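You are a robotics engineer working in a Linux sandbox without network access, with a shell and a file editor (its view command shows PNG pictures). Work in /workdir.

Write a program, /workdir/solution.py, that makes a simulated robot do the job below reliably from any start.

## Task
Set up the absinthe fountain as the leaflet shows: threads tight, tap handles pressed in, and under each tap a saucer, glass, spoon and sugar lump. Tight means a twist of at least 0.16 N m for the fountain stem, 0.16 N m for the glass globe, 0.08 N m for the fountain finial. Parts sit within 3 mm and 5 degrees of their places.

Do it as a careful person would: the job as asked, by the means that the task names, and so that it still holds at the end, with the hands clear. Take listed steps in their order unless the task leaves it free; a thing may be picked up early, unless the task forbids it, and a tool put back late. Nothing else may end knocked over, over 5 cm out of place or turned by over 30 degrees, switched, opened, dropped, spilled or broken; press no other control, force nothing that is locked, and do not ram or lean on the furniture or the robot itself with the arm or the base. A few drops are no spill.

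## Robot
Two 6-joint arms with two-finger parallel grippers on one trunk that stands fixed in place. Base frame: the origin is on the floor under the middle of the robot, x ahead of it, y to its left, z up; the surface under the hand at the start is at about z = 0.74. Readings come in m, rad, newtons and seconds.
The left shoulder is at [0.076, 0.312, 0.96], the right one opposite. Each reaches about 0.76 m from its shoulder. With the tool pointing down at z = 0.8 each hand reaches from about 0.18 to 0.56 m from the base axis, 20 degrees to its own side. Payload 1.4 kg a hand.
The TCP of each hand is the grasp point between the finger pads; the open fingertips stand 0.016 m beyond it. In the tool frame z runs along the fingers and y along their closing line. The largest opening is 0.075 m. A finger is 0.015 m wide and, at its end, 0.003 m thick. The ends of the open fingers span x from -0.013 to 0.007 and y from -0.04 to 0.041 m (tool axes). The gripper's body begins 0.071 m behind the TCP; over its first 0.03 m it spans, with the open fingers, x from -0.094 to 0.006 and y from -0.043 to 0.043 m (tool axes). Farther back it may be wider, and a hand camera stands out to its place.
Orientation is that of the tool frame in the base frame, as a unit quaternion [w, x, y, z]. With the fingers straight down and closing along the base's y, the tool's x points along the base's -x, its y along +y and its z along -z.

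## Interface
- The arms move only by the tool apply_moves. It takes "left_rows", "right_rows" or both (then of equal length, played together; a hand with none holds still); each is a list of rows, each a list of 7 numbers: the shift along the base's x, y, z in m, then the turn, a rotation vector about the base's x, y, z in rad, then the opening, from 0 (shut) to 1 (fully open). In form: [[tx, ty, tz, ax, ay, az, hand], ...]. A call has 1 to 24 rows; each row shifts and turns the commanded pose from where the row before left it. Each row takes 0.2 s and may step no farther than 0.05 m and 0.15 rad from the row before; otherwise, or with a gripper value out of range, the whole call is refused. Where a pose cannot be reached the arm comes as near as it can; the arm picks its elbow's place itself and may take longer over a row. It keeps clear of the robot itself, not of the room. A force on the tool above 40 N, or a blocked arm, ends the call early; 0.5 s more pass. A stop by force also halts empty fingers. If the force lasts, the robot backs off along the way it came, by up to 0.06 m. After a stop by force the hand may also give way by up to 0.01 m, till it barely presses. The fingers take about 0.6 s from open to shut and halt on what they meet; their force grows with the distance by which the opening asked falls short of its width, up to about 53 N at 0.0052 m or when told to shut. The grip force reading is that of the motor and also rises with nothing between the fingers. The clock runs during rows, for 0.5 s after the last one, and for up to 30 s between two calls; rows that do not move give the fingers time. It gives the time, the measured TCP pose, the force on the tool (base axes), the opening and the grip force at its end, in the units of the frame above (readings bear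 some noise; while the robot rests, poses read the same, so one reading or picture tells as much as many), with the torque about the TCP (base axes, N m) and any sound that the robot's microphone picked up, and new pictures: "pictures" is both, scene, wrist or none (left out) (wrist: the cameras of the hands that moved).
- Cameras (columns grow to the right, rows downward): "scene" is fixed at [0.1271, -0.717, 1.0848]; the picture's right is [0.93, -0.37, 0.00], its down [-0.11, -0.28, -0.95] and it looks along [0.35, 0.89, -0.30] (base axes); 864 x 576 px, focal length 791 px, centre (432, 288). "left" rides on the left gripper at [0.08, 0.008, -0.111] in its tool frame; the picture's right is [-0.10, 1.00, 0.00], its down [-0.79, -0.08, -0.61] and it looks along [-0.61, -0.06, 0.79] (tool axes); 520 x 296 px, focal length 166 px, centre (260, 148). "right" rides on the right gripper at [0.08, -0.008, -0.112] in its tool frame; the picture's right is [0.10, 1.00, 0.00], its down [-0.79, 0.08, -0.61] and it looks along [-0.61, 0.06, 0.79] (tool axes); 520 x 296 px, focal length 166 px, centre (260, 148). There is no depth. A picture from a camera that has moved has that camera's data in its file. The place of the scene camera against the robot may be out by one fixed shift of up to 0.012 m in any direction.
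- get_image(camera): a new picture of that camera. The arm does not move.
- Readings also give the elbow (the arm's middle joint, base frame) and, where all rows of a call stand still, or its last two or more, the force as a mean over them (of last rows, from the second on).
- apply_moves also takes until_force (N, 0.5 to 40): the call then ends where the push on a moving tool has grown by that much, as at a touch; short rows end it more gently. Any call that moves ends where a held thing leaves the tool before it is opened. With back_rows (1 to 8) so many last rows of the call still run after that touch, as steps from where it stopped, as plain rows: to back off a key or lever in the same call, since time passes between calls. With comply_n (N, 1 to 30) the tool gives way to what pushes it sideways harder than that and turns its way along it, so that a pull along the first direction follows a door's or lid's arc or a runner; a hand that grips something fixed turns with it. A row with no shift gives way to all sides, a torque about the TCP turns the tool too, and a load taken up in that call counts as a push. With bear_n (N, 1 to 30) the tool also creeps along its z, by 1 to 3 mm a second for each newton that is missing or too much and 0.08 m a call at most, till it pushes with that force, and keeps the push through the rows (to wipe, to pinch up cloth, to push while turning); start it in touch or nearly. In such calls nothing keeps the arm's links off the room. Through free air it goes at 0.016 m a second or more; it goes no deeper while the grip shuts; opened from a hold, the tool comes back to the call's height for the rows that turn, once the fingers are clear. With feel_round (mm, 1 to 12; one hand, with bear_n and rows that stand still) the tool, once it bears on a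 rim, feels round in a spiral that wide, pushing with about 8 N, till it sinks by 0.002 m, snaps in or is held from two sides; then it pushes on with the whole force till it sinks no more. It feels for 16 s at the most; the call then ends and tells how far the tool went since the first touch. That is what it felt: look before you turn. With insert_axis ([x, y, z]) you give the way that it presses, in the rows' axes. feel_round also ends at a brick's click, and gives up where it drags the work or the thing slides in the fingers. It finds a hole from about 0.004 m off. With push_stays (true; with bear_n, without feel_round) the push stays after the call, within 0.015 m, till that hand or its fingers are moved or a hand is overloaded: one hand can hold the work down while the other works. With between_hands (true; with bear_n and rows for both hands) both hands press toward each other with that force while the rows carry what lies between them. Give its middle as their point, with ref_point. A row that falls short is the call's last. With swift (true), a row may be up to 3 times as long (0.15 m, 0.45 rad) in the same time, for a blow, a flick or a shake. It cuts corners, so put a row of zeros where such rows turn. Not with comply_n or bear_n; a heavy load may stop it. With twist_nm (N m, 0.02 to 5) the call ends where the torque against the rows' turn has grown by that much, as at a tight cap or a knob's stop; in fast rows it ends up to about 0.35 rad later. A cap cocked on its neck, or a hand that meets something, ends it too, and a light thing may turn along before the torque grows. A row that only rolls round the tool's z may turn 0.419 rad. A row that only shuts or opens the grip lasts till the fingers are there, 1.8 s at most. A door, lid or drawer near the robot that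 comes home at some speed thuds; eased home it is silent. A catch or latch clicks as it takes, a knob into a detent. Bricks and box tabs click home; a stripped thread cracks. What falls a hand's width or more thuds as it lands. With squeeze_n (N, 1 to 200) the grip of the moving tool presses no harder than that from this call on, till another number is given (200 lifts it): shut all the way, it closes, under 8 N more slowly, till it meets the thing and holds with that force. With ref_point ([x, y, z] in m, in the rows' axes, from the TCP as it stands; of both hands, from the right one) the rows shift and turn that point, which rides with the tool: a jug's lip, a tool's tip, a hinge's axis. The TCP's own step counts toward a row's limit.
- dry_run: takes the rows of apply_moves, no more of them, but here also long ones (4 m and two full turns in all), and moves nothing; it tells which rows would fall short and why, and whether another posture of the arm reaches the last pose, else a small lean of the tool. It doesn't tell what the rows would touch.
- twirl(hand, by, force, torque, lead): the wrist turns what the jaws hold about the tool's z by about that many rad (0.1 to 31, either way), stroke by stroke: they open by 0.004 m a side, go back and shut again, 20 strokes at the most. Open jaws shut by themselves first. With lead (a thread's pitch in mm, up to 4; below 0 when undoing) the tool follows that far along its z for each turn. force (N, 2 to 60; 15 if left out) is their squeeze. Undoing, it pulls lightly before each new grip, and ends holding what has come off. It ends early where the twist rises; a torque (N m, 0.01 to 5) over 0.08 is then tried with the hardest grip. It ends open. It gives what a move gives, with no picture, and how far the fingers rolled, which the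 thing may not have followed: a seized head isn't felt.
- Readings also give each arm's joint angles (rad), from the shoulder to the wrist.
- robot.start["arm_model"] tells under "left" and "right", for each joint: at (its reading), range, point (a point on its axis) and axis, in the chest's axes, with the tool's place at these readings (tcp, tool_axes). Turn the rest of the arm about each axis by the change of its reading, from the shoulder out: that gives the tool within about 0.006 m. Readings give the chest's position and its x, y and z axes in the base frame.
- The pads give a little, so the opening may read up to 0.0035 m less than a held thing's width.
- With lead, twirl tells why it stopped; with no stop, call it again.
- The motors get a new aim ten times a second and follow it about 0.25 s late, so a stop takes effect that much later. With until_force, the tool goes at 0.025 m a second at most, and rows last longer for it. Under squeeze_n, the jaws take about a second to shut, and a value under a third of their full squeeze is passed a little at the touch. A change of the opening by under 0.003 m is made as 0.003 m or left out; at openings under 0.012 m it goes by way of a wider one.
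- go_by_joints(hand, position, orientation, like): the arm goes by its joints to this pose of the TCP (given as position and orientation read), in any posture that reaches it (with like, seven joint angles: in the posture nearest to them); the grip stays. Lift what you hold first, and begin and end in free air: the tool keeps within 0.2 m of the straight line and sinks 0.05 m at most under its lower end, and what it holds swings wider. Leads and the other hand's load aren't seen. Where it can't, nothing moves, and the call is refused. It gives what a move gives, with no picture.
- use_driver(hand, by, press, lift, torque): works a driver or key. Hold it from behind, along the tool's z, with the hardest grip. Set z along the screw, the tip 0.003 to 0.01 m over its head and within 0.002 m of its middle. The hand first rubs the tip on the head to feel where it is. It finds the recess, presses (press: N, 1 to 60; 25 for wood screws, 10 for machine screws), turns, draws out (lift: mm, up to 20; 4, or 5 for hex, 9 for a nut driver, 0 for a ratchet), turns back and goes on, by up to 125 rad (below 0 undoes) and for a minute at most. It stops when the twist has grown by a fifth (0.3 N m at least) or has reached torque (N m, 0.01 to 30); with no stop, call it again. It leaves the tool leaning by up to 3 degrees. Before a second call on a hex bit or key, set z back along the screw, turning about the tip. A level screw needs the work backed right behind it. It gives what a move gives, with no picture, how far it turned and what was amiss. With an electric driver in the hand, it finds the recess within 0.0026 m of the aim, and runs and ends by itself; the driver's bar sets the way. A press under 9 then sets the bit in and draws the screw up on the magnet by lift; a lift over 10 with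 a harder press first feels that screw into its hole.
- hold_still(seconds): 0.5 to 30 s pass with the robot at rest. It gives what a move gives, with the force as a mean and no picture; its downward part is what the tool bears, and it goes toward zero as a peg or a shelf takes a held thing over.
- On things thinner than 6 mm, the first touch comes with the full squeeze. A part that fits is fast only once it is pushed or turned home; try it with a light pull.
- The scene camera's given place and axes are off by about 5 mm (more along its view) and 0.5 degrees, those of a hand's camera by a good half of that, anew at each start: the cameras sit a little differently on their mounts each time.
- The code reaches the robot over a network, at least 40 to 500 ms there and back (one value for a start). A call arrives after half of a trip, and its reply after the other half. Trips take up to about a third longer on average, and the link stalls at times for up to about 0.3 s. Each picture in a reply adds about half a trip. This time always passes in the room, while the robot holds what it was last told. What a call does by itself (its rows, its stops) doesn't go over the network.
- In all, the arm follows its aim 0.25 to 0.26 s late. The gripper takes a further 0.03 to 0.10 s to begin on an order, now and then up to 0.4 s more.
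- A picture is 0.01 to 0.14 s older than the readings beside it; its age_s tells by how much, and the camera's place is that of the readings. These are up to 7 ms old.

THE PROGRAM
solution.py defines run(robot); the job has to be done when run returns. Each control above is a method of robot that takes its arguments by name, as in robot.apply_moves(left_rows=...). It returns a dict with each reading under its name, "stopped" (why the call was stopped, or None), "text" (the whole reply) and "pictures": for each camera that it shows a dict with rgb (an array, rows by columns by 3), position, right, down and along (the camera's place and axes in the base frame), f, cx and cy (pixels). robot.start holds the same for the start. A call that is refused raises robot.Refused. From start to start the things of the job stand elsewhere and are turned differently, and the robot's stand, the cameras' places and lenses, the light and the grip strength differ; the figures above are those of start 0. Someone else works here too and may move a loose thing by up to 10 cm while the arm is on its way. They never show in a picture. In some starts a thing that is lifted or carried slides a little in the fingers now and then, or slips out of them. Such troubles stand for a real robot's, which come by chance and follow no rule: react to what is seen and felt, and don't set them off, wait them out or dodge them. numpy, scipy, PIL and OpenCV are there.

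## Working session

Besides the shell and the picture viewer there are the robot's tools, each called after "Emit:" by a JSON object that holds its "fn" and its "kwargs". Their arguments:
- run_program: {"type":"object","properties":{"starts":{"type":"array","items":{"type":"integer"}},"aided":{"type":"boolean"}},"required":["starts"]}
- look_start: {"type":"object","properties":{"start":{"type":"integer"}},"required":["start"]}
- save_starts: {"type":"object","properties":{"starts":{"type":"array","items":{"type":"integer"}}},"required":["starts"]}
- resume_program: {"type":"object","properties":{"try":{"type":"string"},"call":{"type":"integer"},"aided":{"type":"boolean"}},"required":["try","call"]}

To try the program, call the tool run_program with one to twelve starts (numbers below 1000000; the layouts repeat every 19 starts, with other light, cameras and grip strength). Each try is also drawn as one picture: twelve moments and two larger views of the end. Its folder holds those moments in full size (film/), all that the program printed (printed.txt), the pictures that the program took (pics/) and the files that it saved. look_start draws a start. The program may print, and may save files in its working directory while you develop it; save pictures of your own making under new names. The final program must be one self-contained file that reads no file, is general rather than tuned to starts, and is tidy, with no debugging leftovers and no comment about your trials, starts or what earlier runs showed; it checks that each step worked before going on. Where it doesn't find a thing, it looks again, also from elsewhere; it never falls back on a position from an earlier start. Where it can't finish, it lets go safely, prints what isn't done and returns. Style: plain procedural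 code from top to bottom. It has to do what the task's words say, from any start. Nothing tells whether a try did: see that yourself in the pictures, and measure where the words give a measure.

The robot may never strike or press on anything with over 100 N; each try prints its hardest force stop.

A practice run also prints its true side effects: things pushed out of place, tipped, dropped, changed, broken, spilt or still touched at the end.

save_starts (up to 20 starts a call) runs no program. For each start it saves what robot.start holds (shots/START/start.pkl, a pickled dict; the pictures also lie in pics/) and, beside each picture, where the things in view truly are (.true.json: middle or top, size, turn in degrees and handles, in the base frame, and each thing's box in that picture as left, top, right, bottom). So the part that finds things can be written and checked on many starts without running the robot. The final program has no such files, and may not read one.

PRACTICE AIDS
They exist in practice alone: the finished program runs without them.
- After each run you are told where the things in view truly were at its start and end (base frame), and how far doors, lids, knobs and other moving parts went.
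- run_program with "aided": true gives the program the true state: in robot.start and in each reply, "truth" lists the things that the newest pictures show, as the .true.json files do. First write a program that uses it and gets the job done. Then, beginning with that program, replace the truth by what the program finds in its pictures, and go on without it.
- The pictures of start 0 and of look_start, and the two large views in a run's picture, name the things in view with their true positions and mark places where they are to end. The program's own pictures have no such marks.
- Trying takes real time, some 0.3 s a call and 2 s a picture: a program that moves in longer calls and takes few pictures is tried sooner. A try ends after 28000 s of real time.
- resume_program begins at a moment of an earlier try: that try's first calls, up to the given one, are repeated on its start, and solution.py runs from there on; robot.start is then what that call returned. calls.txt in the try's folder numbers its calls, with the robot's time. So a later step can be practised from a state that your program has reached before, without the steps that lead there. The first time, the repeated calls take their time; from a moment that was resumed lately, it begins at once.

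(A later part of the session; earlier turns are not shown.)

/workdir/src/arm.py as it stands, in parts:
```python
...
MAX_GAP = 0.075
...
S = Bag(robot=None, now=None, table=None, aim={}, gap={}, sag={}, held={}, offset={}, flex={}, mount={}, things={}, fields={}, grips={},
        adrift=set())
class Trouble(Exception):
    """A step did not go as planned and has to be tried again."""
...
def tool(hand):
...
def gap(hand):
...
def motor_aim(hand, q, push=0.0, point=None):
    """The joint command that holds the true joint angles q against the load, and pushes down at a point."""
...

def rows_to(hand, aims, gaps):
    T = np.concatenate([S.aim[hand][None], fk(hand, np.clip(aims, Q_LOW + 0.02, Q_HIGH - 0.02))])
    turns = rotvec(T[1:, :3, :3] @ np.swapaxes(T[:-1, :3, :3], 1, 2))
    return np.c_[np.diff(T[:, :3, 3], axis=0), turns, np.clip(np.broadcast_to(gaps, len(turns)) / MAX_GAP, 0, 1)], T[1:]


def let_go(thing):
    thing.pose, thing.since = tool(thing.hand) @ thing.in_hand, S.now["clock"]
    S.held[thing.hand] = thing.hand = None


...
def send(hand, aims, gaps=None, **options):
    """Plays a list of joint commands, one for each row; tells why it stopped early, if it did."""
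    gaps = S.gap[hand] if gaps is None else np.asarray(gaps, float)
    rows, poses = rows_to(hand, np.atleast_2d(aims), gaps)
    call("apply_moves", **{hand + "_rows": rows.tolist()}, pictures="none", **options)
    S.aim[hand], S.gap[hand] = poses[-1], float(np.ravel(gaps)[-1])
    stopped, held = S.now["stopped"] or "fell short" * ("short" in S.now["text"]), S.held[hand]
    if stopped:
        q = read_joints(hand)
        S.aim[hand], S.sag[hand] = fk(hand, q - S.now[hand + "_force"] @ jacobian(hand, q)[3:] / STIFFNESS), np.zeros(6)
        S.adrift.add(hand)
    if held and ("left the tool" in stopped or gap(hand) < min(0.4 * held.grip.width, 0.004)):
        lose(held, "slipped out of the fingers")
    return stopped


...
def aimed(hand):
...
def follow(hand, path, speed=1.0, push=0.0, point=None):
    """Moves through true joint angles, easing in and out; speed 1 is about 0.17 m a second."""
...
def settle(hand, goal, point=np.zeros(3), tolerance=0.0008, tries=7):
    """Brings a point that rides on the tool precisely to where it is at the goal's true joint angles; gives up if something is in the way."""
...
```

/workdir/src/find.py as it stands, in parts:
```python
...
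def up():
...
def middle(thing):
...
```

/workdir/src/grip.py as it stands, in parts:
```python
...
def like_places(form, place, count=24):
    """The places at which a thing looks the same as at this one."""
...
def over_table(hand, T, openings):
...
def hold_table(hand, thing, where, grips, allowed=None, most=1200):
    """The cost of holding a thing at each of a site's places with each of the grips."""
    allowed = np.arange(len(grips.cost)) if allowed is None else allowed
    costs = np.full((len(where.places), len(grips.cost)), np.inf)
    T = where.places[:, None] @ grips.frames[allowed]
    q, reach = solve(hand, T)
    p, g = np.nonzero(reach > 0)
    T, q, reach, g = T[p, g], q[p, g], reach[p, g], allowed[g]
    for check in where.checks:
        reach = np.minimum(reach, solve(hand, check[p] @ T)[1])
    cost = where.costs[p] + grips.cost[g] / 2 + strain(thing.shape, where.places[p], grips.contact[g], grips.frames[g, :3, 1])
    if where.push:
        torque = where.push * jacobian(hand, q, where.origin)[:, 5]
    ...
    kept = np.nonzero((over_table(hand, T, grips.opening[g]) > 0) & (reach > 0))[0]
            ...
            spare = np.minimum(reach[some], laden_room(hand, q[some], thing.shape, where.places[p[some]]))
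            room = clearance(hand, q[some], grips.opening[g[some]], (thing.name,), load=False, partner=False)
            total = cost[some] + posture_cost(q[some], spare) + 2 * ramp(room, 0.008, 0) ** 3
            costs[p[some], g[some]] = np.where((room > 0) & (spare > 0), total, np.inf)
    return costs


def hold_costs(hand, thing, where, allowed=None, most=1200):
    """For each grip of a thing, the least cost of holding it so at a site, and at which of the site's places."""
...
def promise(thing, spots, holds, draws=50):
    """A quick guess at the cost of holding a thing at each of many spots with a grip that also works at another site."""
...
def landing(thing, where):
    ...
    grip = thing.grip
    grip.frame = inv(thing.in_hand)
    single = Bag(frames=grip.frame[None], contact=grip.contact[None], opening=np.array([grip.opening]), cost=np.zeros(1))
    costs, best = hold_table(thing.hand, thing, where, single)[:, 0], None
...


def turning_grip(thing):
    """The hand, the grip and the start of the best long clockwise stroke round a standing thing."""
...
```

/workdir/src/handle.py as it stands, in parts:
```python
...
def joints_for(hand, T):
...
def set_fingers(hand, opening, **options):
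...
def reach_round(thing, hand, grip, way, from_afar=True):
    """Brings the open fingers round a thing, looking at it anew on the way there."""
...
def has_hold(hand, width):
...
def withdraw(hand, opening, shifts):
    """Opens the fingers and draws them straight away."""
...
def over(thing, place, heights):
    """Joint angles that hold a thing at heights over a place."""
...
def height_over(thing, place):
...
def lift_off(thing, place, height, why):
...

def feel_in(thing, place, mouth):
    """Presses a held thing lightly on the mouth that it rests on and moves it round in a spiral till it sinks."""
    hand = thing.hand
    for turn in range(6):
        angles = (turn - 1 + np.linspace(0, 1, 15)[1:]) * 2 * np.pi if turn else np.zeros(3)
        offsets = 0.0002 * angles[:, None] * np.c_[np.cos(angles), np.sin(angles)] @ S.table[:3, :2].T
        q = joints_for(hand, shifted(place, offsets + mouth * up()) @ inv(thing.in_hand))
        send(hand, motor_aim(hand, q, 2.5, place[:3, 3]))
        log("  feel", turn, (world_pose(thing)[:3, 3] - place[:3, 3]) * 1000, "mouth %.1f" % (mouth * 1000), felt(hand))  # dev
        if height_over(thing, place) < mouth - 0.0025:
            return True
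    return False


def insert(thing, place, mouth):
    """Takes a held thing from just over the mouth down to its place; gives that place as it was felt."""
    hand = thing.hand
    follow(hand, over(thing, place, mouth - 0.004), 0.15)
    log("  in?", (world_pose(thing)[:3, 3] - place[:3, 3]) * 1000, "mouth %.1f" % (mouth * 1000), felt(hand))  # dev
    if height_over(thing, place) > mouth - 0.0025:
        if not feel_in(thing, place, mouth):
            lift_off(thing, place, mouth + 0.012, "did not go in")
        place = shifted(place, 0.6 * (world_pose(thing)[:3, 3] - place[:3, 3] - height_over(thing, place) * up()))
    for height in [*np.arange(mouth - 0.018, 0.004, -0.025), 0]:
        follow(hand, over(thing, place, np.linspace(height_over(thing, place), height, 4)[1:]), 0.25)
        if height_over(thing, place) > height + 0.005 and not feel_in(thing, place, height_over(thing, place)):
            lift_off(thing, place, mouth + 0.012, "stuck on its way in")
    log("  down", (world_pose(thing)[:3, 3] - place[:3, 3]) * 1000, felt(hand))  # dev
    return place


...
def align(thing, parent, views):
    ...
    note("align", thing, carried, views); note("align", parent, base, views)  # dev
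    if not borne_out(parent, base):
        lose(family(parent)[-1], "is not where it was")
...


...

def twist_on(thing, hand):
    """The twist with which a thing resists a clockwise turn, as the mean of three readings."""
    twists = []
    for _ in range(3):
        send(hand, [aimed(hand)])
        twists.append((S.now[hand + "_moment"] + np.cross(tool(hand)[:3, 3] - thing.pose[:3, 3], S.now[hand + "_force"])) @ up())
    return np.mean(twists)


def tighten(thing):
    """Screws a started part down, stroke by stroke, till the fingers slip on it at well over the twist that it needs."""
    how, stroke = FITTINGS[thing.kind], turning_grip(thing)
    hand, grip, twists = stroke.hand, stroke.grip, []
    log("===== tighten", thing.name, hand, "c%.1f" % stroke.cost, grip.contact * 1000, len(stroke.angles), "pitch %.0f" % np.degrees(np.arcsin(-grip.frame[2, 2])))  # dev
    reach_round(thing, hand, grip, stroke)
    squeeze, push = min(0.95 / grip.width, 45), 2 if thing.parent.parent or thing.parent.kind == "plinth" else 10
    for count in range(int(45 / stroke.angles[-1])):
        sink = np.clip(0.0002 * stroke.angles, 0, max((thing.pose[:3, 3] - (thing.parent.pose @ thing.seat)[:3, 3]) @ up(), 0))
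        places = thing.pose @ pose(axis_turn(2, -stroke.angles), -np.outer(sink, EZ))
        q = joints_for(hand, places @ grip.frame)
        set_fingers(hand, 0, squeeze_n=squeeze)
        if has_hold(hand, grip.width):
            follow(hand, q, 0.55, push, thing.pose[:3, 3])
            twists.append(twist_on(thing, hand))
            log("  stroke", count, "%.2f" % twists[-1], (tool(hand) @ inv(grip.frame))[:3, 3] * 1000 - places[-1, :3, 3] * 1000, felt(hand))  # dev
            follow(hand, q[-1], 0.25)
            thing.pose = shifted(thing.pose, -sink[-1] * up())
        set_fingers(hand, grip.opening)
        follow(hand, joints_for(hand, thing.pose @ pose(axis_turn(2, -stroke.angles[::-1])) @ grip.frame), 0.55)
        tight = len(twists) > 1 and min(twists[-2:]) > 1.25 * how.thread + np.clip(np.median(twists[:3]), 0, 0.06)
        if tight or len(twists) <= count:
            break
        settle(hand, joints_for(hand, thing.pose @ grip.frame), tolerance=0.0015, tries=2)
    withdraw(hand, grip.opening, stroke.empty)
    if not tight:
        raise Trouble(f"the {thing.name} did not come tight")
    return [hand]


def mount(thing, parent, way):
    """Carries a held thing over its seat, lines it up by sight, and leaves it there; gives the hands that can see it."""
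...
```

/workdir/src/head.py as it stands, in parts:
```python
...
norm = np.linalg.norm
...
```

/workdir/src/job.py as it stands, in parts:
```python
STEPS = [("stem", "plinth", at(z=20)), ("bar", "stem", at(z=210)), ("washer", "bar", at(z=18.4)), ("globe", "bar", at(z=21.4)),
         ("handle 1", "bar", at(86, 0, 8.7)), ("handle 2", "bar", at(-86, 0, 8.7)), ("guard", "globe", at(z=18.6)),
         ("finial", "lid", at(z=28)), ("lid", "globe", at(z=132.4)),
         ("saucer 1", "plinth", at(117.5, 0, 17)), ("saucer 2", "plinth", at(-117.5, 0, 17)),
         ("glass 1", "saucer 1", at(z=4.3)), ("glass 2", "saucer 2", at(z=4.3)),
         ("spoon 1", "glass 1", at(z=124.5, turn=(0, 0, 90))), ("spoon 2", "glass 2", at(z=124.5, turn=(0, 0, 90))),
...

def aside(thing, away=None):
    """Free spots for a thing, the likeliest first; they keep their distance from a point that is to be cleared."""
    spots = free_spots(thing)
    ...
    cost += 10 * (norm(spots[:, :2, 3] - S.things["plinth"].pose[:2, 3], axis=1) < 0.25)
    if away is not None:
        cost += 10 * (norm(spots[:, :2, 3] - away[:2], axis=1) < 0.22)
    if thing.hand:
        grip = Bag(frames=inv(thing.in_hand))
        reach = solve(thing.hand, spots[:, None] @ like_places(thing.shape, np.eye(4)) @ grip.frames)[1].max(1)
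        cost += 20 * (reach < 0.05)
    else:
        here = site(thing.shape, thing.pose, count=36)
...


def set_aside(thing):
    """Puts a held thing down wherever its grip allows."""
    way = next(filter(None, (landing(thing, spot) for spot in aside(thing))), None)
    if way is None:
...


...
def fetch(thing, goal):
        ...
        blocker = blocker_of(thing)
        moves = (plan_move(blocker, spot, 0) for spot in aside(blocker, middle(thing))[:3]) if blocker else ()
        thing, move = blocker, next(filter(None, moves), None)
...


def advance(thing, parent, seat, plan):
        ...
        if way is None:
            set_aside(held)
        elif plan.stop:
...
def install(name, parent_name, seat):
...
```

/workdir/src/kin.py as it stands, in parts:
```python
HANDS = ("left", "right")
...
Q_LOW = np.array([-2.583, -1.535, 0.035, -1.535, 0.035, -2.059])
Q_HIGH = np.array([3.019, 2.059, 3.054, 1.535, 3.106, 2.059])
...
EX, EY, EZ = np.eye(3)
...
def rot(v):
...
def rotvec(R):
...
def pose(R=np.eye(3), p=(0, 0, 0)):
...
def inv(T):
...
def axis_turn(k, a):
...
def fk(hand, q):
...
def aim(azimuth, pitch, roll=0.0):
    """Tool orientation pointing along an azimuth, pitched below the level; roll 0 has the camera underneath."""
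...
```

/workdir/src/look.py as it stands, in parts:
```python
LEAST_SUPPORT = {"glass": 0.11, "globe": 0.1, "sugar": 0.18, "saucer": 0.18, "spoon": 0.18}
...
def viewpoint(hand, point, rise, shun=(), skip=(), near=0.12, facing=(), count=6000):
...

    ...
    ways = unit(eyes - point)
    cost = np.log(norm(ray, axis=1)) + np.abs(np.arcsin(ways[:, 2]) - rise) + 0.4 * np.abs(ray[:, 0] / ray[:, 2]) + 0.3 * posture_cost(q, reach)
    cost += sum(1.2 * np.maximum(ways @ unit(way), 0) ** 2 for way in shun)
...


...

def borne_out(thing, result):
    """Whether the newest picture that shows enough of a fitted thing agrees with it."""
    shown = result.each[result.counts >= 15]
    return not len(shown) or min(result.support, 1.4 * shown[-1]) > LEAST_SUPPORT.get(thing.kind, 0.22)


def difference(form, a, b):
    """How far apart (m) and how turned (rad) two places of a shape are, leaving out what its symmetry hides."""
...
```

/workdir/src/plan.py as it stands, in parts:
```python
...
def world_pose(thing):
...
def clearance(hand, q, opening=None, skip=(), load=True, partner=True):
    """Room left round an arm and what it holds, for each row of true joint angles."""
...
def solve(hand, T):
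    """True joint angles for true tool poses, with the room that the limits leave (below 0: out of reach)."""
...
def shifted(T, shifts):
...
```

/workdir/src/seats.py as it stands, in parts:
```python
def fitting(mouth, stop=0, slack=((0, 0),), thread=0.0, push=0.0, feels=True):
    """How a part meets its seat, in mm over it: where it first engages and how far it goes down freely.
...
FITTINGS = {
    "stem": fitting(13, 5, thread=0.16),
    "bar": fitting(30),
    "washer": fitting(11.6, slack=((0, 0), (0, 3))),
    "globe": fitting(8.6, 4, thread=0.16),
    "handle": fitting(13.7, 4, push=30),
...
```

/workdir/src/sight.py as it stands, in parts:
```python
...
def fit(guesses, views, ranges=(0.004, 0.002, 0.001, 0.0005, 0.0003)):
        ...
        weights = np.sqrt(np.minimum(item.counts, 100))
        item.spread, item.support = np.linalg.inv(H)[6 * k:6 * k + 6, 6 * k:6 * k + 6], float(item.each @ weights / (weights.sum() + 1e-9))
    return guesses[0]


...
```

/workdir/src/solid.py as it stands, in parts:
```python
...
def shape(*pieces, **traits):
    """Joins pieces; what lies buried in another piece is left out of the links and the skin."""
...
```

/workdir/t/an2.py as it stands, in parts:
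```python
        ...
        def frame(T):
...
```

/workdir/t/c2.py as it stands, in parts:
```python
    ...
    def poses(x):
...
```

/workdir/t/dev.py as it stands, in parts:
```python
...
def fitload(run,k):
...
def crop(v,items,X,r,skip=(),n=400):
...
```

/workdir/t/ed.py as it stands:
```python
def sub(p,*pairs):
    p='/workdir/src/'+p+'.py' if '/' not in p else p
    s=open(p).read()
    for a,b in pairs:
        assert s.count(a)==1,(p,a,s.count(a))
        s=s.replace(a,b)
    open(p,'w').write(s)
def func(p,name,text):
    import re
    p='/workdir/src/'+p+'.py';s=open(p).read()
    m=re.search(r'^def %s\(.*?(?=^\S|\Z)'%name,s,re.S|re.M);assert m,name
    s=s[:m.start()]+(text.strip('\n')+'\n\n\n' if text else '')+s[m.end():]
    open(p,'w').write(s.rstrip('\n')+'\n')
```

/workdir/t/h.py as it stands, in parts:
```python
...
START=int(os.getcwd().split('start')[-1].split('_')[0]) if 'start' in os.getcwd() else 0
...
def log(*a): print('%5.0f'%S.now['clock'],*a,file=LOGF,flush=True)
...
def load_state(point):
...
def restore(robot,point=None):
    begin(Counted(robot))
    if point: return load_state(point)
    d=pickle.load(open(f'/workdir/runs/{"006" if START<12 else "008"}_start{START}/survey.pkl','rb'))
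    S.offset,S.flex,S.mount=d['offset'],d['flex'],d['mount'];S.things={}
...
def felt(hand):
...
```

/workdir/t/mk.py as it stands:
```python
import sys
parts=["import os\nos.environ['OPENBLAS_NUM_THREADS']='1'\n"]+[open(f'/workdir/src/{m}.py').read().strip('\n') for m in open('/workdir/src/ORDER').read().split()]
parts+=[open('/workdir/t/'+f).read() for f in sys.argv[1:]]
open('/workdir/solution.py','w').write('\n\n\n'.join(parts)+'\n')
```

```bash
cd /workdir
python3 - <<'EOF'
exec(open('/workdir/t/ed.py').read())
func('arm','rows_to','''
def rows_to(hand, aims, gaps):
    """Rows that lead to joint commands, rounded as the robot rounds them, and the commanded pose after them."""
    T, rows = S.aim[hand], []
    for goal, opening in zip(fk(hand, np.clip(aims, Q_LOW + 0.02, Q_HIGH - 0.02)), np.broadcast_to(gaps, len(aims))):
        shift, turn = np.round([goal[:3, 3] - T[:3, 3], rotvec(goal[:3, :3] @ T[:3, :3].T)], 4)
        rows.append([*shift, *turn, np.clip(opening / MAX_GAP, 0, 1)])
        T = pose(rot(turn) @ T[:3, :3], T[:3, 3] + shift)
    return np.array(rows).tolist(), T
''')
sub('arm',('rows, poses = rows_to','rows, T = rows_to'),('rows.tolist()}','rows}'),('S.gap[hand] = poses[-1],','S.gap[hand] = T,'))
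sub('grip',('''            room = clearance(hand, q[some], grips.opening[g[some]], (thing.name,), load=False, partner=False)
''','''            room = clearance(hand, q[some], grips.opening[g[some]], (thing.name,), load=False, partner=False)
            if thing.shape.size < 0.06:
                room = np.minimum(room, clearance(hand, q[some], grips.width[g[some]], (thing.name,), load=False, partner=False))
'''),
('contact=grip.contact[None], opening=np.array([grip.opening]), cost=np.zeros(1))','contact=grip.contact[None], width=np.array([grip.width]), opening=np.array([grip.opening]), cost=np.zeros(1))'))
sub('seats',('fitting(11.6, slack=((0, 0), (0, 3)))','fitting(11.6, slack=((0, 1), (0, 3), (0, 5)))'))
sub('sight',('''        item.spread, item.support = np.linalg.inv(H)[6 * k:6 * k + 6, 6 * k:6 * k + 6], float(item.each @ weights / (weights.sum() + 1e-9))
''','''        item.spread, item.support = np.linalg.inv(H)[6 * k:6 * k + 6, 6 * k:6 * k + 6], float(item.each @ weights / (weights.sum() + 1e-9))
        item.times = np.array([view.time for view in views])
'''))
func('look','borne_out','''
def borne_out(thing, result):
    """Whether the newest pictures that show enough of a fitted thing agree with it."""
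    shown = result.counts >= 15
    newest = shown & (result.times > result.times[shown].max(initial=0) - 2)
    return not shown.any() or min(result.support, 1.4 * result.each[newest].max()) > LEAST_SUPPORT.get(thing.kind, 0.22)
''')
sub('look',('''+ 0.4 * np.abs(ray[:, 0] / ray[:, 2]) + 0.3''','''+ 0.6 * norm(ray[:, :2] / ray[:, 2:] + (0, 0.25), axis=1) + 0.3'''))
func('handle','feel_in','''
def feel_in(thing, place, mouth):
    """Presses a held thing lightly on the mouth that it rests on and moves it round in a spiral till it sinks.

    It gives the place as it was felt, or None.
    """
    hand = thing.hand
    for turn in range(5):
        angles = (turn - 1 + np.linspace(0, 1, 15)[1:]) * 2 * np.pi if turn else np.zeros(3)
        offsets = 0.00022 * angles[:, None] * np.c_[np.cos(angles), np.sin(angles)] @ S.table[:3, :2].T
        q = joints_for(hand, shifted(place, offsets + mouth * up()) @ inv(thing.in_hand))
        send(hand, motor_aim(hand, q, 2.5, place[:3, 3]))
        log("  feel", turn, (world_pose(thing)[:3, 3] - place[:3, 3]) * 1000, "mouth %.1f" % (mouth * 1000), felt(hand))  # dev
        if height_over(thing, place) < mouth - 0.0025:
            aside = world_pose(thing)[:3, 3] - place[:3, 3] - height_over(thing, place) * up()
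            return shifted(place, 0.7 * aside * (turn > 0 and thing.grip.contact[2] < 0.06))
    return None
''')
func('handle','insert','''
def insert(thing, place, mouth):
    """Takes a held thing from just over the mouth down to its place; gives that place as it was felt."""
    hand = thing.hand
    for k, height in enumerate([mouth - 0.004, *np.arange(mouth - 0.018, 0.004, -0.025), 0]):
        follow(hand, over(thing, place, np.linspace(height_over(thing, place), height, 4)[1:]), 0.25 if k else 0.15)
        log("  at %.1f" % (height * 1000), (world_pose(thing)[:3, 3] - place[:3, 3]) * 1000, felt(hand))  # dev
        if height_over(thing, place) > height + (0.005 if k else 0.0015):
            felt_place = feel_in(thing, place, height_over(thing, place) if k else mouth)
            if felt_place is None:
                lift_off(thing, place, mouth + 0.012, "did not go in")
            place = felt_place
    return place
''')
func('handle','twist_on','''
def twist_on(thing, hand):
    """The twist with which a thing resists a clockwise turn; a high one is the mean of three readings."""
    twists = []
    while len(twists) < (3 if sum(twists) > 0.07 else 1):
        if twists:
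            send(hand, [aimed(hand)])
        twists.append((S.now[hand + "_moment"] + np.cross(tool(hand)[:3, 3] - thing.pose[:3, 3], S.now[hand + "_force"])) @ up())
    return np.mean(twists)
''')
func('handle','tighten','''
def tighten(thing):
    """Screws a started part down, stroke by stroke, till it has twice stood firm against well over the twist that it needs."""
    how, stroke = FITTINGS[thing.kind], turning_grip(thing)
    hand, grip, angles, twists, firm = stroke.hand, stroke.grip, stroke.angles, [], 0
    log("===== tighten", thing.name, hand, "c%.1f" % stroke.cost, grip.contact * 1000, len(stroke.angles), "pitch %.0f" % np.degrees(np.arcsin(-grip.frame[2, 2])))  # dev
    reach_round(thing, hand, grip, stroke)
    push, seat = 10 if thing.kind == "finial" else 1, thing.parent.pose @ thing.seat
    for count in range(int(40 / angles[-1])):
        set_fingers(hand, 0, squeeze_n=min(1.4 / grip.width, 60))
        if not has_hold(hand, grip.width):
            break
        sink = np.clip(0.0002 * angles, 0, max(height_over(thing, seat), 0))
        q = joints_for(hand, thing.pose @ pose(axis_turn(2, -angles), -np.outer(sink, EZ)) @ grip.frame)
        follow(hand, q, 0.8, push, thing.pose[:3, 3])
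        twists.append(twist_on(thing, hand))
        log("  stroke", count, "%.2f" % twists[-1], (tool(hand)[:3, 3] - fk(hand, q[-1])[:3, 3]) * 1000, felt(hand))  # dev
        firm += twists[-1] > 1.25 * how.thread + np.clip(np.median(twists), 0, 0.05)
        follow(hand, q[-1], 0.25)
        thing.pose = shifted(thing.pose, -sink[-1] * up())
        set_fingers(hand, grip.opening)
        follow(hand, joints_for(hand, thing.pose @ pose(axis_turn(2, -angles[::-1])) @ grip.frame), 0.9)
        if firm == 2:
            break
        angles = stroke.angles[:6] if firm and twists[-1] > how.thread else stroke.angles
        settle(hand, joints_for(hand, thing.pose @ grip.frame), tolerance=0.0015, tries=2)
    withdraw(hand, grip.opening, stroke.empty)
    if firm < 2:
        raise Trouble(f"the {thing.name} did not come tight")
    return [hand]
''')
sub('job',('def aside(thing, away=None):','def aside(thing, goal=None, away=None):'),
('''    """Free spots for a thing, the likeliest first; they keep their distance from a point that is to be cleared."""''','''    """Free spots for a thing, the likeliest first: on its way to a goal, or away from a point that is to be cleared."""'''),
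('''    if away is not None:''','''    if goal:
        cost += np.minimum(promise(thing, spots, {hand: hold_costs(hand, thing, goal) for hand in HANDS}), 8)
    if away is not None:'''),
('''        grip = Bag(frames=inv(thing.in_hand))
        reach = solve(thing.hand, spots[:, None] @ like_places(thing.shape, np.eye(4)) @ grip.frames)[1].max(1)
        cost += 20 * (reach < 0.05)
''','''        T = spots[:, None] @ like_places(thing.shape, np.eye(4)) @ inv(thing.in_hand)
        low = over_table(thing.hand, T.reshape(-1, 4, 4), np.full(T[..., 0, 0].size, thing.grip.opening)).reshape(T.shape[:2]) < 0
        cost += 20 * ((solve(thing.hand, T)[1] < 0.05) | low).all(1)
'''),
('def set_aside(thing):','def set_aside(thing, goal=None):'),('for spot in aside(thing))','for spot in aside(thing, goal))'),
('aside(blocker, middle(thing))','aside(blocker, away=middle(thing))'),
('            set_aside(held)','            set_aside(held, goal if held is thing else None)'))
sub('/workdir/t/h.py',("    if point: return load_state(point)","    if point:\n        load_state(point);return"))
EOF
cat > t/x17.py <<'EOF'
def main(robot):
    cp={3:'025_start3/cp_bar.pkl',0:'025_start0/cp_bar.pkl'}[START]
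    restore(robot,'/workdir/runs/'+cp);S.adrift=set(HANDS)
    for n,p,seat in STEPS[2:6]: install(n,p,seat)
EOF
python3 t/mk.py h.py x17.py
```

```text
(no output)
```

Emit:
{"fn": "resume_program", "kwargs": {"try": "025_start3", "call": 264}}

```text
start 3: the program ran to its end; ended at 1409 s after 339 calls; force stops 1, the hardest at 40 N; side effects: af globe is still touched; picture: runs/026_start3/film.png
truly, at the start (base frame, m): marble plinth middle [0.444, 0.275, 0.756], turned -93.0 degrees; tap bar middle [0.307, 0.257, 0.777], turned -102.0 degrees; rubber washer middle [0.306, 0.457, 0.757], turned -79.0 degrees; ice guard middle [0.455, -0.071, 0.796], turned 166.0 degrees; fountain lid middle [0.538, -0.276, 0.758], turned -125.0 degrees; bistro saucer middle [0.341, 0.729, 0.75], turned 118.0 degrees; absinthe glass middle [0.629, 0.566, 0.802], turned 93.0 degrees; absinthe spoon middle [0.494, 0.593, 0.753], turned 169.0 degrees; sugar lump middle [0.374, -0.245, 0.752], turned -130.0 degrees; bistro saucer middle [0.49, 0.728, 0.75], turned -174.0 degrees; absinthe glass middle [0.608, 0.681, 0.802], turned 0.0 degrees; absinthe spoon middle [0.479, 0.514, 0.753], turned 169.0 degrees; sugar lump middle [0.359, -0.276, 0.752], turned -100.0 degrees; fountain stem middle [0.685, 0.487, 0.86], turned -84.0 degrees; glass globe middle [0.624, -0.062, 0.81], turned -96.0 degrees; fountain finial middle [0.304, 0.069, 0.751], turned 120.0 degrees
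truly, at the end (base frame, m): marble plinth middle [0.409, 0.295, 0.756], turned -104.0 degrees; tap bar middle [0.409, 0.295, 0.976], turned 111.0 degrees; rubber washer middle [0.409, 0.295, 0.99], turned 92.0 degrees; ice guard middle [0.455, -0.071, 0.796], turned 166.0 degrees; fountain lid middle [0.538, -0.276, 0.758], turned -125.0 degrees; bistro saucer middle [0.341, 0.729, 0.75], turned 118.0 degrees; absinthe glass middle [0.629, 0.566, 0.802], turned 93.0 degrees; absinthe spoon middle [0.494, 0.593, 0.753], turned 169.0 degrees; sugar lump middle [0.374, -0.245, 0.752], turned -130.0 degrees; bistro saucer middle [0.49, 0.728, 0.75], turned -174.0 degrees; absinthe glass middle [0.608, 0.681, 0.802], turned 0.0 degrees; absinthe spoon middle [0.479, 0.514, 0.753], turned 169.0 degrees; sugar lump middle [0.359, -0.276, 0.752], turned -100.0 degrees; fountain stem middle [0.409, 0.295, 0.881], turned 108.0 degrees; glass globe middle [0.409, 0.295, 1.062], turned 105.0 degrees; fountain finial middle [0.304, 0.069, 0.751], turned 120.0 degrees
 if reach < 0.2 else 2, min(2 * thing.shape.size, 0.15))
             ~~~~~~^^^^^^^^^^^^^^^^^^^^^^^^^^^^^^^^^^^^^^^^^^^^^^^^^^^^^^^^^^^^^^^^^^^^^^^^^^^^^^^^^^^^^^^^^^^^^^^^^^
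  File "solution.py", line 1823, in glance
    travel(hand, goal, margin=0.04)
    ~~~~~~^^^^^^^^^^^^^^^^^^^^^^^^^
  File "solution.py", line 1033, in travel
    raise Trouble(f"the {hand} arm was held up: {stopped}")
<run_path>.Trouble: the left arm was held up: stopped in row 18 (left hand): the force on the tool passed its limit at 40 N (the readings are from after the stop); the commanded pose is now the measured one
```

```bash
cd /workdir; wc -l src/*.py; cut -c1-170 runs/026_start3/log.txt | head -150
```

```text
   173 src/arm.py
   120 src/calib.py
   258 src/find.py
   272 src/grip.py
   279 src/handle.py
    14 src/head.py
   133 src/job.py
   102 src/kin.py
   149 src/look.py
    88 src/parts.py
   207 src/plan.py
    36 src/seats.py
   193 src/sight.py
   162 src/solid.py
    46 src/survey.py
  2232 total
  614 ===== washer left c3.2 at [0.  0.  1.5] w32/54 p69/69 to [443.3 276.4 991.8] final
  632   [0] place washer d[0.9 -0. -0.2] r[0.  0.1 -0. ] sup [63] [73]
  635   [1] place washer d[-0.4 0.2 -0.3] r[0.1 -0. -0. ] sup [63 49] [69 91]
  639   [2] place washer d[-0.5 -0.3 0. ] r[0.2 -0.3 0. ] sup [59 52 48] [71 88 95]
  647   shut, expected 31.6 F[-0.3 -0.1  0. ] M[0.02, 0.04, -0.02] gap 30.7 grip 7
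  650   [3] hold washer d[-0.6 -0.3 -0.2] r[-0.5 -0.1 0.2] sup [50] [90]
  671   [4] hold washer d[0.4 0.1 -0.4] r[-1.  0.6 0.4] sup [42 61] [90 26]
  671   [5] align washer d[-0.3 0.1 0.3] r[-0.7 -0.1 0.3] sup [42 50] [94 27]
  671   [7] align bar d[-0.3 0.9 -0.2] r[0. -0. -0.1] sup [52 39] [174 152]
  678   [9] align washer d[-0.  0.1 0. ] r[-0.3 0.  0.1] sup [40 49] [95 28]
  678   [11] align bar d[0.3 -0.2 -0.1] r[-0. -0. 0.] sup [51 37] [165 147]
  690   at 2.6 [-1.5 -0.1  6.6] F[ 1.5 -0.2  3.5] M[0.03, 0.03, -0.06] gap 30.7 grip 8
  691   feel 0 [-1.6 -0.4  6.9] mouth 6.6 F[0.6 0.5 1.5] M[-0.02, -0.04, -0.04] gap 30.7 grip 6
  695   feel 1 [-1.4  0.2  6.7] mouth 6.6 F[-1.2  0.2  1.5] M[0.0, -0.03, 0.0] gap 30.7 grip 7
  698   feel 2 [-1.1  1.   6.8] mouth 6.6 F[-1.7 -0.1  1.4] M[0.02, -0.03, 0.05] gap 30.7 grip 7
  702   feel 3 [-1.3  1.1  6.8] mouth 6.6 F[-2.5  1.1  1.4] M[0.01, 0.01, -0.02] gap 30.7 grip 8
  706   feel 4 [-1.2  1.2  6.9] mouth 6.6 F[-3.1  0.1  1.3] M[0.0, -0.04, -0.01] gap 30.7 grip 7
  707 TROUBLE the washer did not go in
  726   [13] hold washer d[0.6 0.1 -0.8] r[-0.3 0.7 0.1] sup [46 38] [95 18]
  726   [14] align washer d[-0.5 0.  0.6] r[-0.2 -0.3 0.1] sup [45 33] [93 19]
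  726   [16] align bar d[0.1 -0.6 0. ] r[0. -0. -0.1] sup [52 38] [174 147]
  732   [18] align washer d[-0.4 0.1 0.7] r[0.1 -0.4 -0. ] sup [42 42] [92 19]
  732   [20] align bar d[0.2 0.5 0. ] r[-0. -0.  0.2] sup [51 40] [170 139]
  736   at 2.6 [ 0.8 -0.5  2.8] F[ 0.7 -0.4 -0.2] M[0.01, 0.03, -0.02] gap 30.7 grip 7
  737   at 0.0 [ 0.2 -0.7 -0.2] F[ 1.8 -0.4  1.7] M[0.04, 0.01, 0.01] gap 30.7 grip 7
  743   [22] inspect washer d[-0.1 -0. -5.2] r[-0.1 0.7 0. ] sup [47 46] [88 68]
  743   [24] inspect bar d[-0. -0.  0.3] r[-0. 0. 0.] sup [49 40] [169 142]
  743   off [ 0.   0.  -0.4] 0.7 deg
  743 checkpoint washer call 336 cpu 11
  743 ===== globe left c1.9 at [  0.    0.  137.9] w66/75 p-5/-4 to [443.6 277.  993.6] final
  758   [26] place globe d[-0.6 0.2 -0. ] r[-0. -0.1 -0. ] sup [17] [244]
  767   [27] place globe d[-0.2 0.1 -0.4] r[-0.1 -0.2 -0.1] sup [17 19] [242 269]
  774   shut, expected 65.9 F[-0.4  0.2 -0.1] M[0.01, -0.02, 0.03] gap 66.5 grip 36
  778   [28] hold globe d[1.6 1.4 2.4] r[0. -1.6 0.5] sup [22] [254]
  801   [29] hold globe d[-0.8 2.4 3.8] r[0.1 -1.1 1.1] sup [25 19] [251 294]
  801   [30] align globe d[-0.3 1.  1.4] r[0. -0.5 0.5] sup [25 19] [253 297]
  801   [32] align bar d[-0.6 -0.4 -0.1] r[-0. -0.  0.1] sup [ 0 50] [  0 136]
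  814   [34] align globe d[-0.3 1.  0.4] r[0. 0.1 0.5] sup [25 22] [249 308]
  814   [36] align bar d[0.2 0. -0.1] r[0. -0. 0.] sup [ 0 51] [  0 145]
  821   at 0.6 [0.2 0.2 2.6] F[ 1.9 -1.6 -1.6] M[0.06, 0.14, 0.04] gap 66.5 grip 35
  823   feel 0 [ 0.1 -1.2  2.8] mouth 4.6 F[ 0.6  0.5 -2. ] M[0.03, -0.02, -0.04] gap 66.5 grip 35
  826   feel 1 [-0.5  0.1  2.8] mouth 4.6 F[-2.3 -0.1 -2.1] M[0.07, 0.08, 0.05] gap 66.5 grip 36
  830   feel 2 [1.  0.6 2.9] mouth 4.6 F[-1.4  0.7 -2.7] M[0.01, -0.03, 0.03] gap 66.5 grip 36
  833   feel 3 [ 3.7 -0.7  2.4] mouth 4.6 F[-0.8 -1.2 -1.7] M[0.06, 0.02, 0.05] gap 66.5 grip 35
  837   feel 4 [ 4.9 -0.6  2.7] mouth 4.6 F[-0.4 -0.2 -1.5] M[0.03, 0.01, 0.01] gap 66.5 grip 35
  839 TROUBLE the globe did not go in
  857   [38] hold globe d[-0.7 0. -0.8] r[-0.  0.3 -0. ] sup [23 15] [254 210]
  857   [39] align globe d[-0.2 -0.5 0.7] r[-0. -0.1 -0.3] sup [24 15] [253 223]
  857   [41] align bar d[-0.6 -0.1 -0.3] r[-0.  0. -0.3] sup [ 0 42] [  0 164]
  865   [43] align globe d[-0.4 -0. -3.4] r[-0.  2.1 -0.1] sup [23 21] [254 204]
  865   [45] align bar d[0.1 0.1 -0.2] r[-0. 0. 0.] sup [ 0 45] [  0 167]
  874   at 0.6 [2.  0.3 4. ] F[ 1.3  1.  -2.4] M[0.06, 0.05, 0.02] gap 66.5 grip 35
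  875   feel 0 [2.2 0.2 4.1] mouth 4.6 F[ 0.3 -0.4 -2.1] M[-0.02, -0.1, 0.01] gap 66.5 grip 35
  878   feel 1 [2.2 0.2 4. ] mouth 4.6 F[-1.   0.9 -1.1] M[0.02, 0.04, -0.01] gap 66.5 grip 35
  882   feel 2 [3.4 1.4 4.1] mouth 4.6 F[-1.6  0.7 -2.1] M[-0.02, 0.03, 0.04] gap 66.5 grip 35
  886   feel 3 [5.4 1.5 4. ] mouth 4.6 F[-2.1 -0.6 -1.5] M[0.0, 0.12, 0.03] gap 66.5 grip 35
  889   feel 4 [2.5 5.5 0.9] mouth 4.6 F[-3.2  0.7 -1.3] M[0.04, 0.11, 0.0] gap 65.8 grip 31
  891   at 0.0 [1.4 4.1 1.6] F[ 1.   0.  -4.8] M[0.05, -0.09, 0.04] gap 65.5 grip 30
  911   turned [3.5 3.3 0.5] F[ 0.1 -0.3  4.1] M[0.15, -0.25, 0.04] gap 65.5 grip 31
  914   pulled [ 2.2  2.2 -0.4] F[ 1.  -0.4 -8.4] M[0.14, -0.17, -0.01] gap 65.5 grip 30
  921 checkpoint globe_started call 419 cpu 27
  921 ===== tighten globe left c6.5 [  0.    0.  137.7] 11 pitch 27
  928   [47] place globe d[0.4 -0.5 -0.2] r[-0. 0. -0.] sup [7] [214]
  928 TROUBLE the plinth is not where it was
  963 TROUBLE no clear way for the left arm
  963 TROUBLE no clear way for the left arm
 1009 TROUBLE no clear way for the left arm
 1034 TROUBLE no clear way for the left arm
 1082   [48] found 0.59 plinth d[-2.7 3.3 0.5] r[-0. -0.3 1.6] sup [38 46 44 45] [244 235 259 250]
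 1082 checkpoint globe_started call 472 cpu 56
 1082 ===== tighten globe left c6.5 [  0.    0.  137.9] 11 pitch 25
 1094   [49] place globe d[0.4 1.5 -0.5] r[-0. -0. -0.] sup [6] [214]
 1094 TROUBLE the plinth is not where it was
 1132   [50] found 0.69 plinth d[-4.2 2.1 -0. ] r[-0.1 -0.5 1.4] sup [52 48 55 44] [222 232 220 223]
 1132 checkpoint globe_started call 490 cpu 63
 1132 ===== tighten globe left c6.9 [  0.    0.  137.2] 11 pitch -1
 1141   [51] place globe d[0. 0. 0.] r[0. 0. 0.] sup [0] [0]
 1144   [52] place globe d[0.3 1.4 0.4] r[-0. 0. -0.] sup [ 0 11] [  0 210]
 1152   [53] place globe d[1.5 1.3 0.6] r[-0. 0. -0.] sup [ 0 12 20] [  0 212 256]
 1169   stroke 0 0.03 [-0.5 -2.9  0.8] F[-0.9 -2.5  1.4] M[-0.27, 0.19, 0.02] gap 66.7 grip 17
 1186   stroke 1 0.01 [-0.4 -2.8 -0.8] F[ 1.4 -1.   2. ] M[-0.11, 0.13, 0.01] gap 66.5 grip 17
 1203   stroke 2 0.03 [ 0.2 -2.9 -0.7] F[0.9 0.  1.7] M[-0.18, 0.13, 0.01] gap 66.0 grip 17
 1219   stroke 3 0.01 [-0.7 -2.6  0.1] F[-0.2 -0.9  1. ] M[-0.06, 0.19, 0.0] gap 65.3 grip 18
 1234   stroke 4 0.01 [-0.2 -3.  -0.2] F[ 2.2 -1.9  1.7] M[-0.06, 0.14, 0.01] gap 65.8 grip 18
 1250   stroke 5 -0.05 [ 0.3 -3.1  0.3] F[ 3.3 -0.4  2.2] M[-0.11, 0.1, -0.04] gap 66.2 grip 17
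 1266   stroke 6 0.01 [-0.5 -2.6  0.8] F[-0.1  0.2  2. ] M[-0.11, 0.19, 0.01] gap 66.7 grip 17
 1281   stroke 7 0.04 [-0.6 -2.5  0.3] F[-0.8 -2.4  0.3] M[-0.14, 0.07, 0.02] gap 67.0 grip 17
 1297   stroke 8 0.00 [-0.3 -2.9 -0.1] F[ 0.8 -1.7  1.1] M[-0.14, 0.14, 0.0] gap 67.0 grip 17
 1316   stroke 9 0.05 [-0.8 -2.3  1.1] F[ 0.6 -2.3  2.6] M[-0.28, 0.22, 0.01] gap 66.7 grip 17
 1334   stroke 10 0.58 [-13.2  -9.8  -0.2] F[-6.4 -2.8  1.3] M[-0.05, 0.04, 0.5] gap 63.6 grip 17
 1342   settle blocked [ 15.2 -27.6  -3.5] [ 15.9 -25.8  -1.3] F[-0.4  6.7  1.8] M[0.04, 0.01, -0.27] gap 74.9 grip 2
 1352   stroke 11 0.54 [ 3.3 15.   3.9] F[ 2.7  0.3 -0.2] M[0.0, -0.13, 0.54] gap 62.4 grip 17
 1363   [54] inspect globe d[-0.2 -0.7 0.8] r[0.7 -0.1 0. ] sup [4] [218]
 1363   [55] inspect bar d[0. 0. 0.] r[0. 0. 0.] sup [0] [0]
 1363 TROUBLE the globe is not on its seat
 1401   [56] found 0.04 globe d[-0.9 1.5 -0.4] r[-0.1 0.6 -0.7] sup [ 9 13 10] [170 240 158]
 1401   [57] found 0.04 globe d[-0.9 1.5 -0.4] r[-0.1 0.6 -0.7] sup [ 9 13 10] [170 240 158]
 1401    #603 apply_moves stopped in row 18 (left hand): the force on the tool passed its limit at 40 N (the readings are from after the stop); the commanded pose is now 
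 1409 TROUBLE the left arm was held up: stopped in row 18 (left hand): the force on the tool passed its limit at 40 N (the readings are from after the stop); the commande
 1409 Traceback (most recent call last):
  File "solution.py", line 2328, in run
    try: main(robot)
         ~~~~^^^^^^^
  File "solution.py", line 2337, in main
    for n,p,seat in STEPS[2:6]: install(n,p,seat)
                                ~~~~~~~^^^^^^^^^^
  File "solution.py", line 2254, in install
    if advance(thing, parent, seat, plan):
       ~~~~~~~^^^^^^^^^^^^^^^^^^^^^^^^^^^
  File "solution.py", line 2223, in advance
    relocate(each)
    ~~~~~~~~^^^^^^
  File "solution.py", line 1839, in relocate
    views += glance(carry(S.table, np.array([x, y, 0.02])), 4 if reach < 0.2 else 2, min(2 * thing.shape.size, 0.15))
             ~~~~~~^^^^^^^^^^^^^^^^^^^^^^^^^^^^^^^^^^^^^^^^^^^^^^^^^^^^^^^^^^^^^^^^^^^^^^^^^^^^^^^^^^^^^^^^^^^^^^^^^^
  File "solution.py", line 1823, in glance
    travel(hand, goal, margin=0.04)
    ~~~~~~^^^^^^^^^^^^^^^^^^^^^^^^^
  File "solution.py", line 1033, in travel
    raise Trouble(f"the {hand} arm was held up: {stopped}")
<run_path>.Trouble: the left arm was held up: stopped in row 18 (left hand): the force on the tool passed its limit at 40 N (the readings are from after the stop); the co

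 1409 end cpu 71
```

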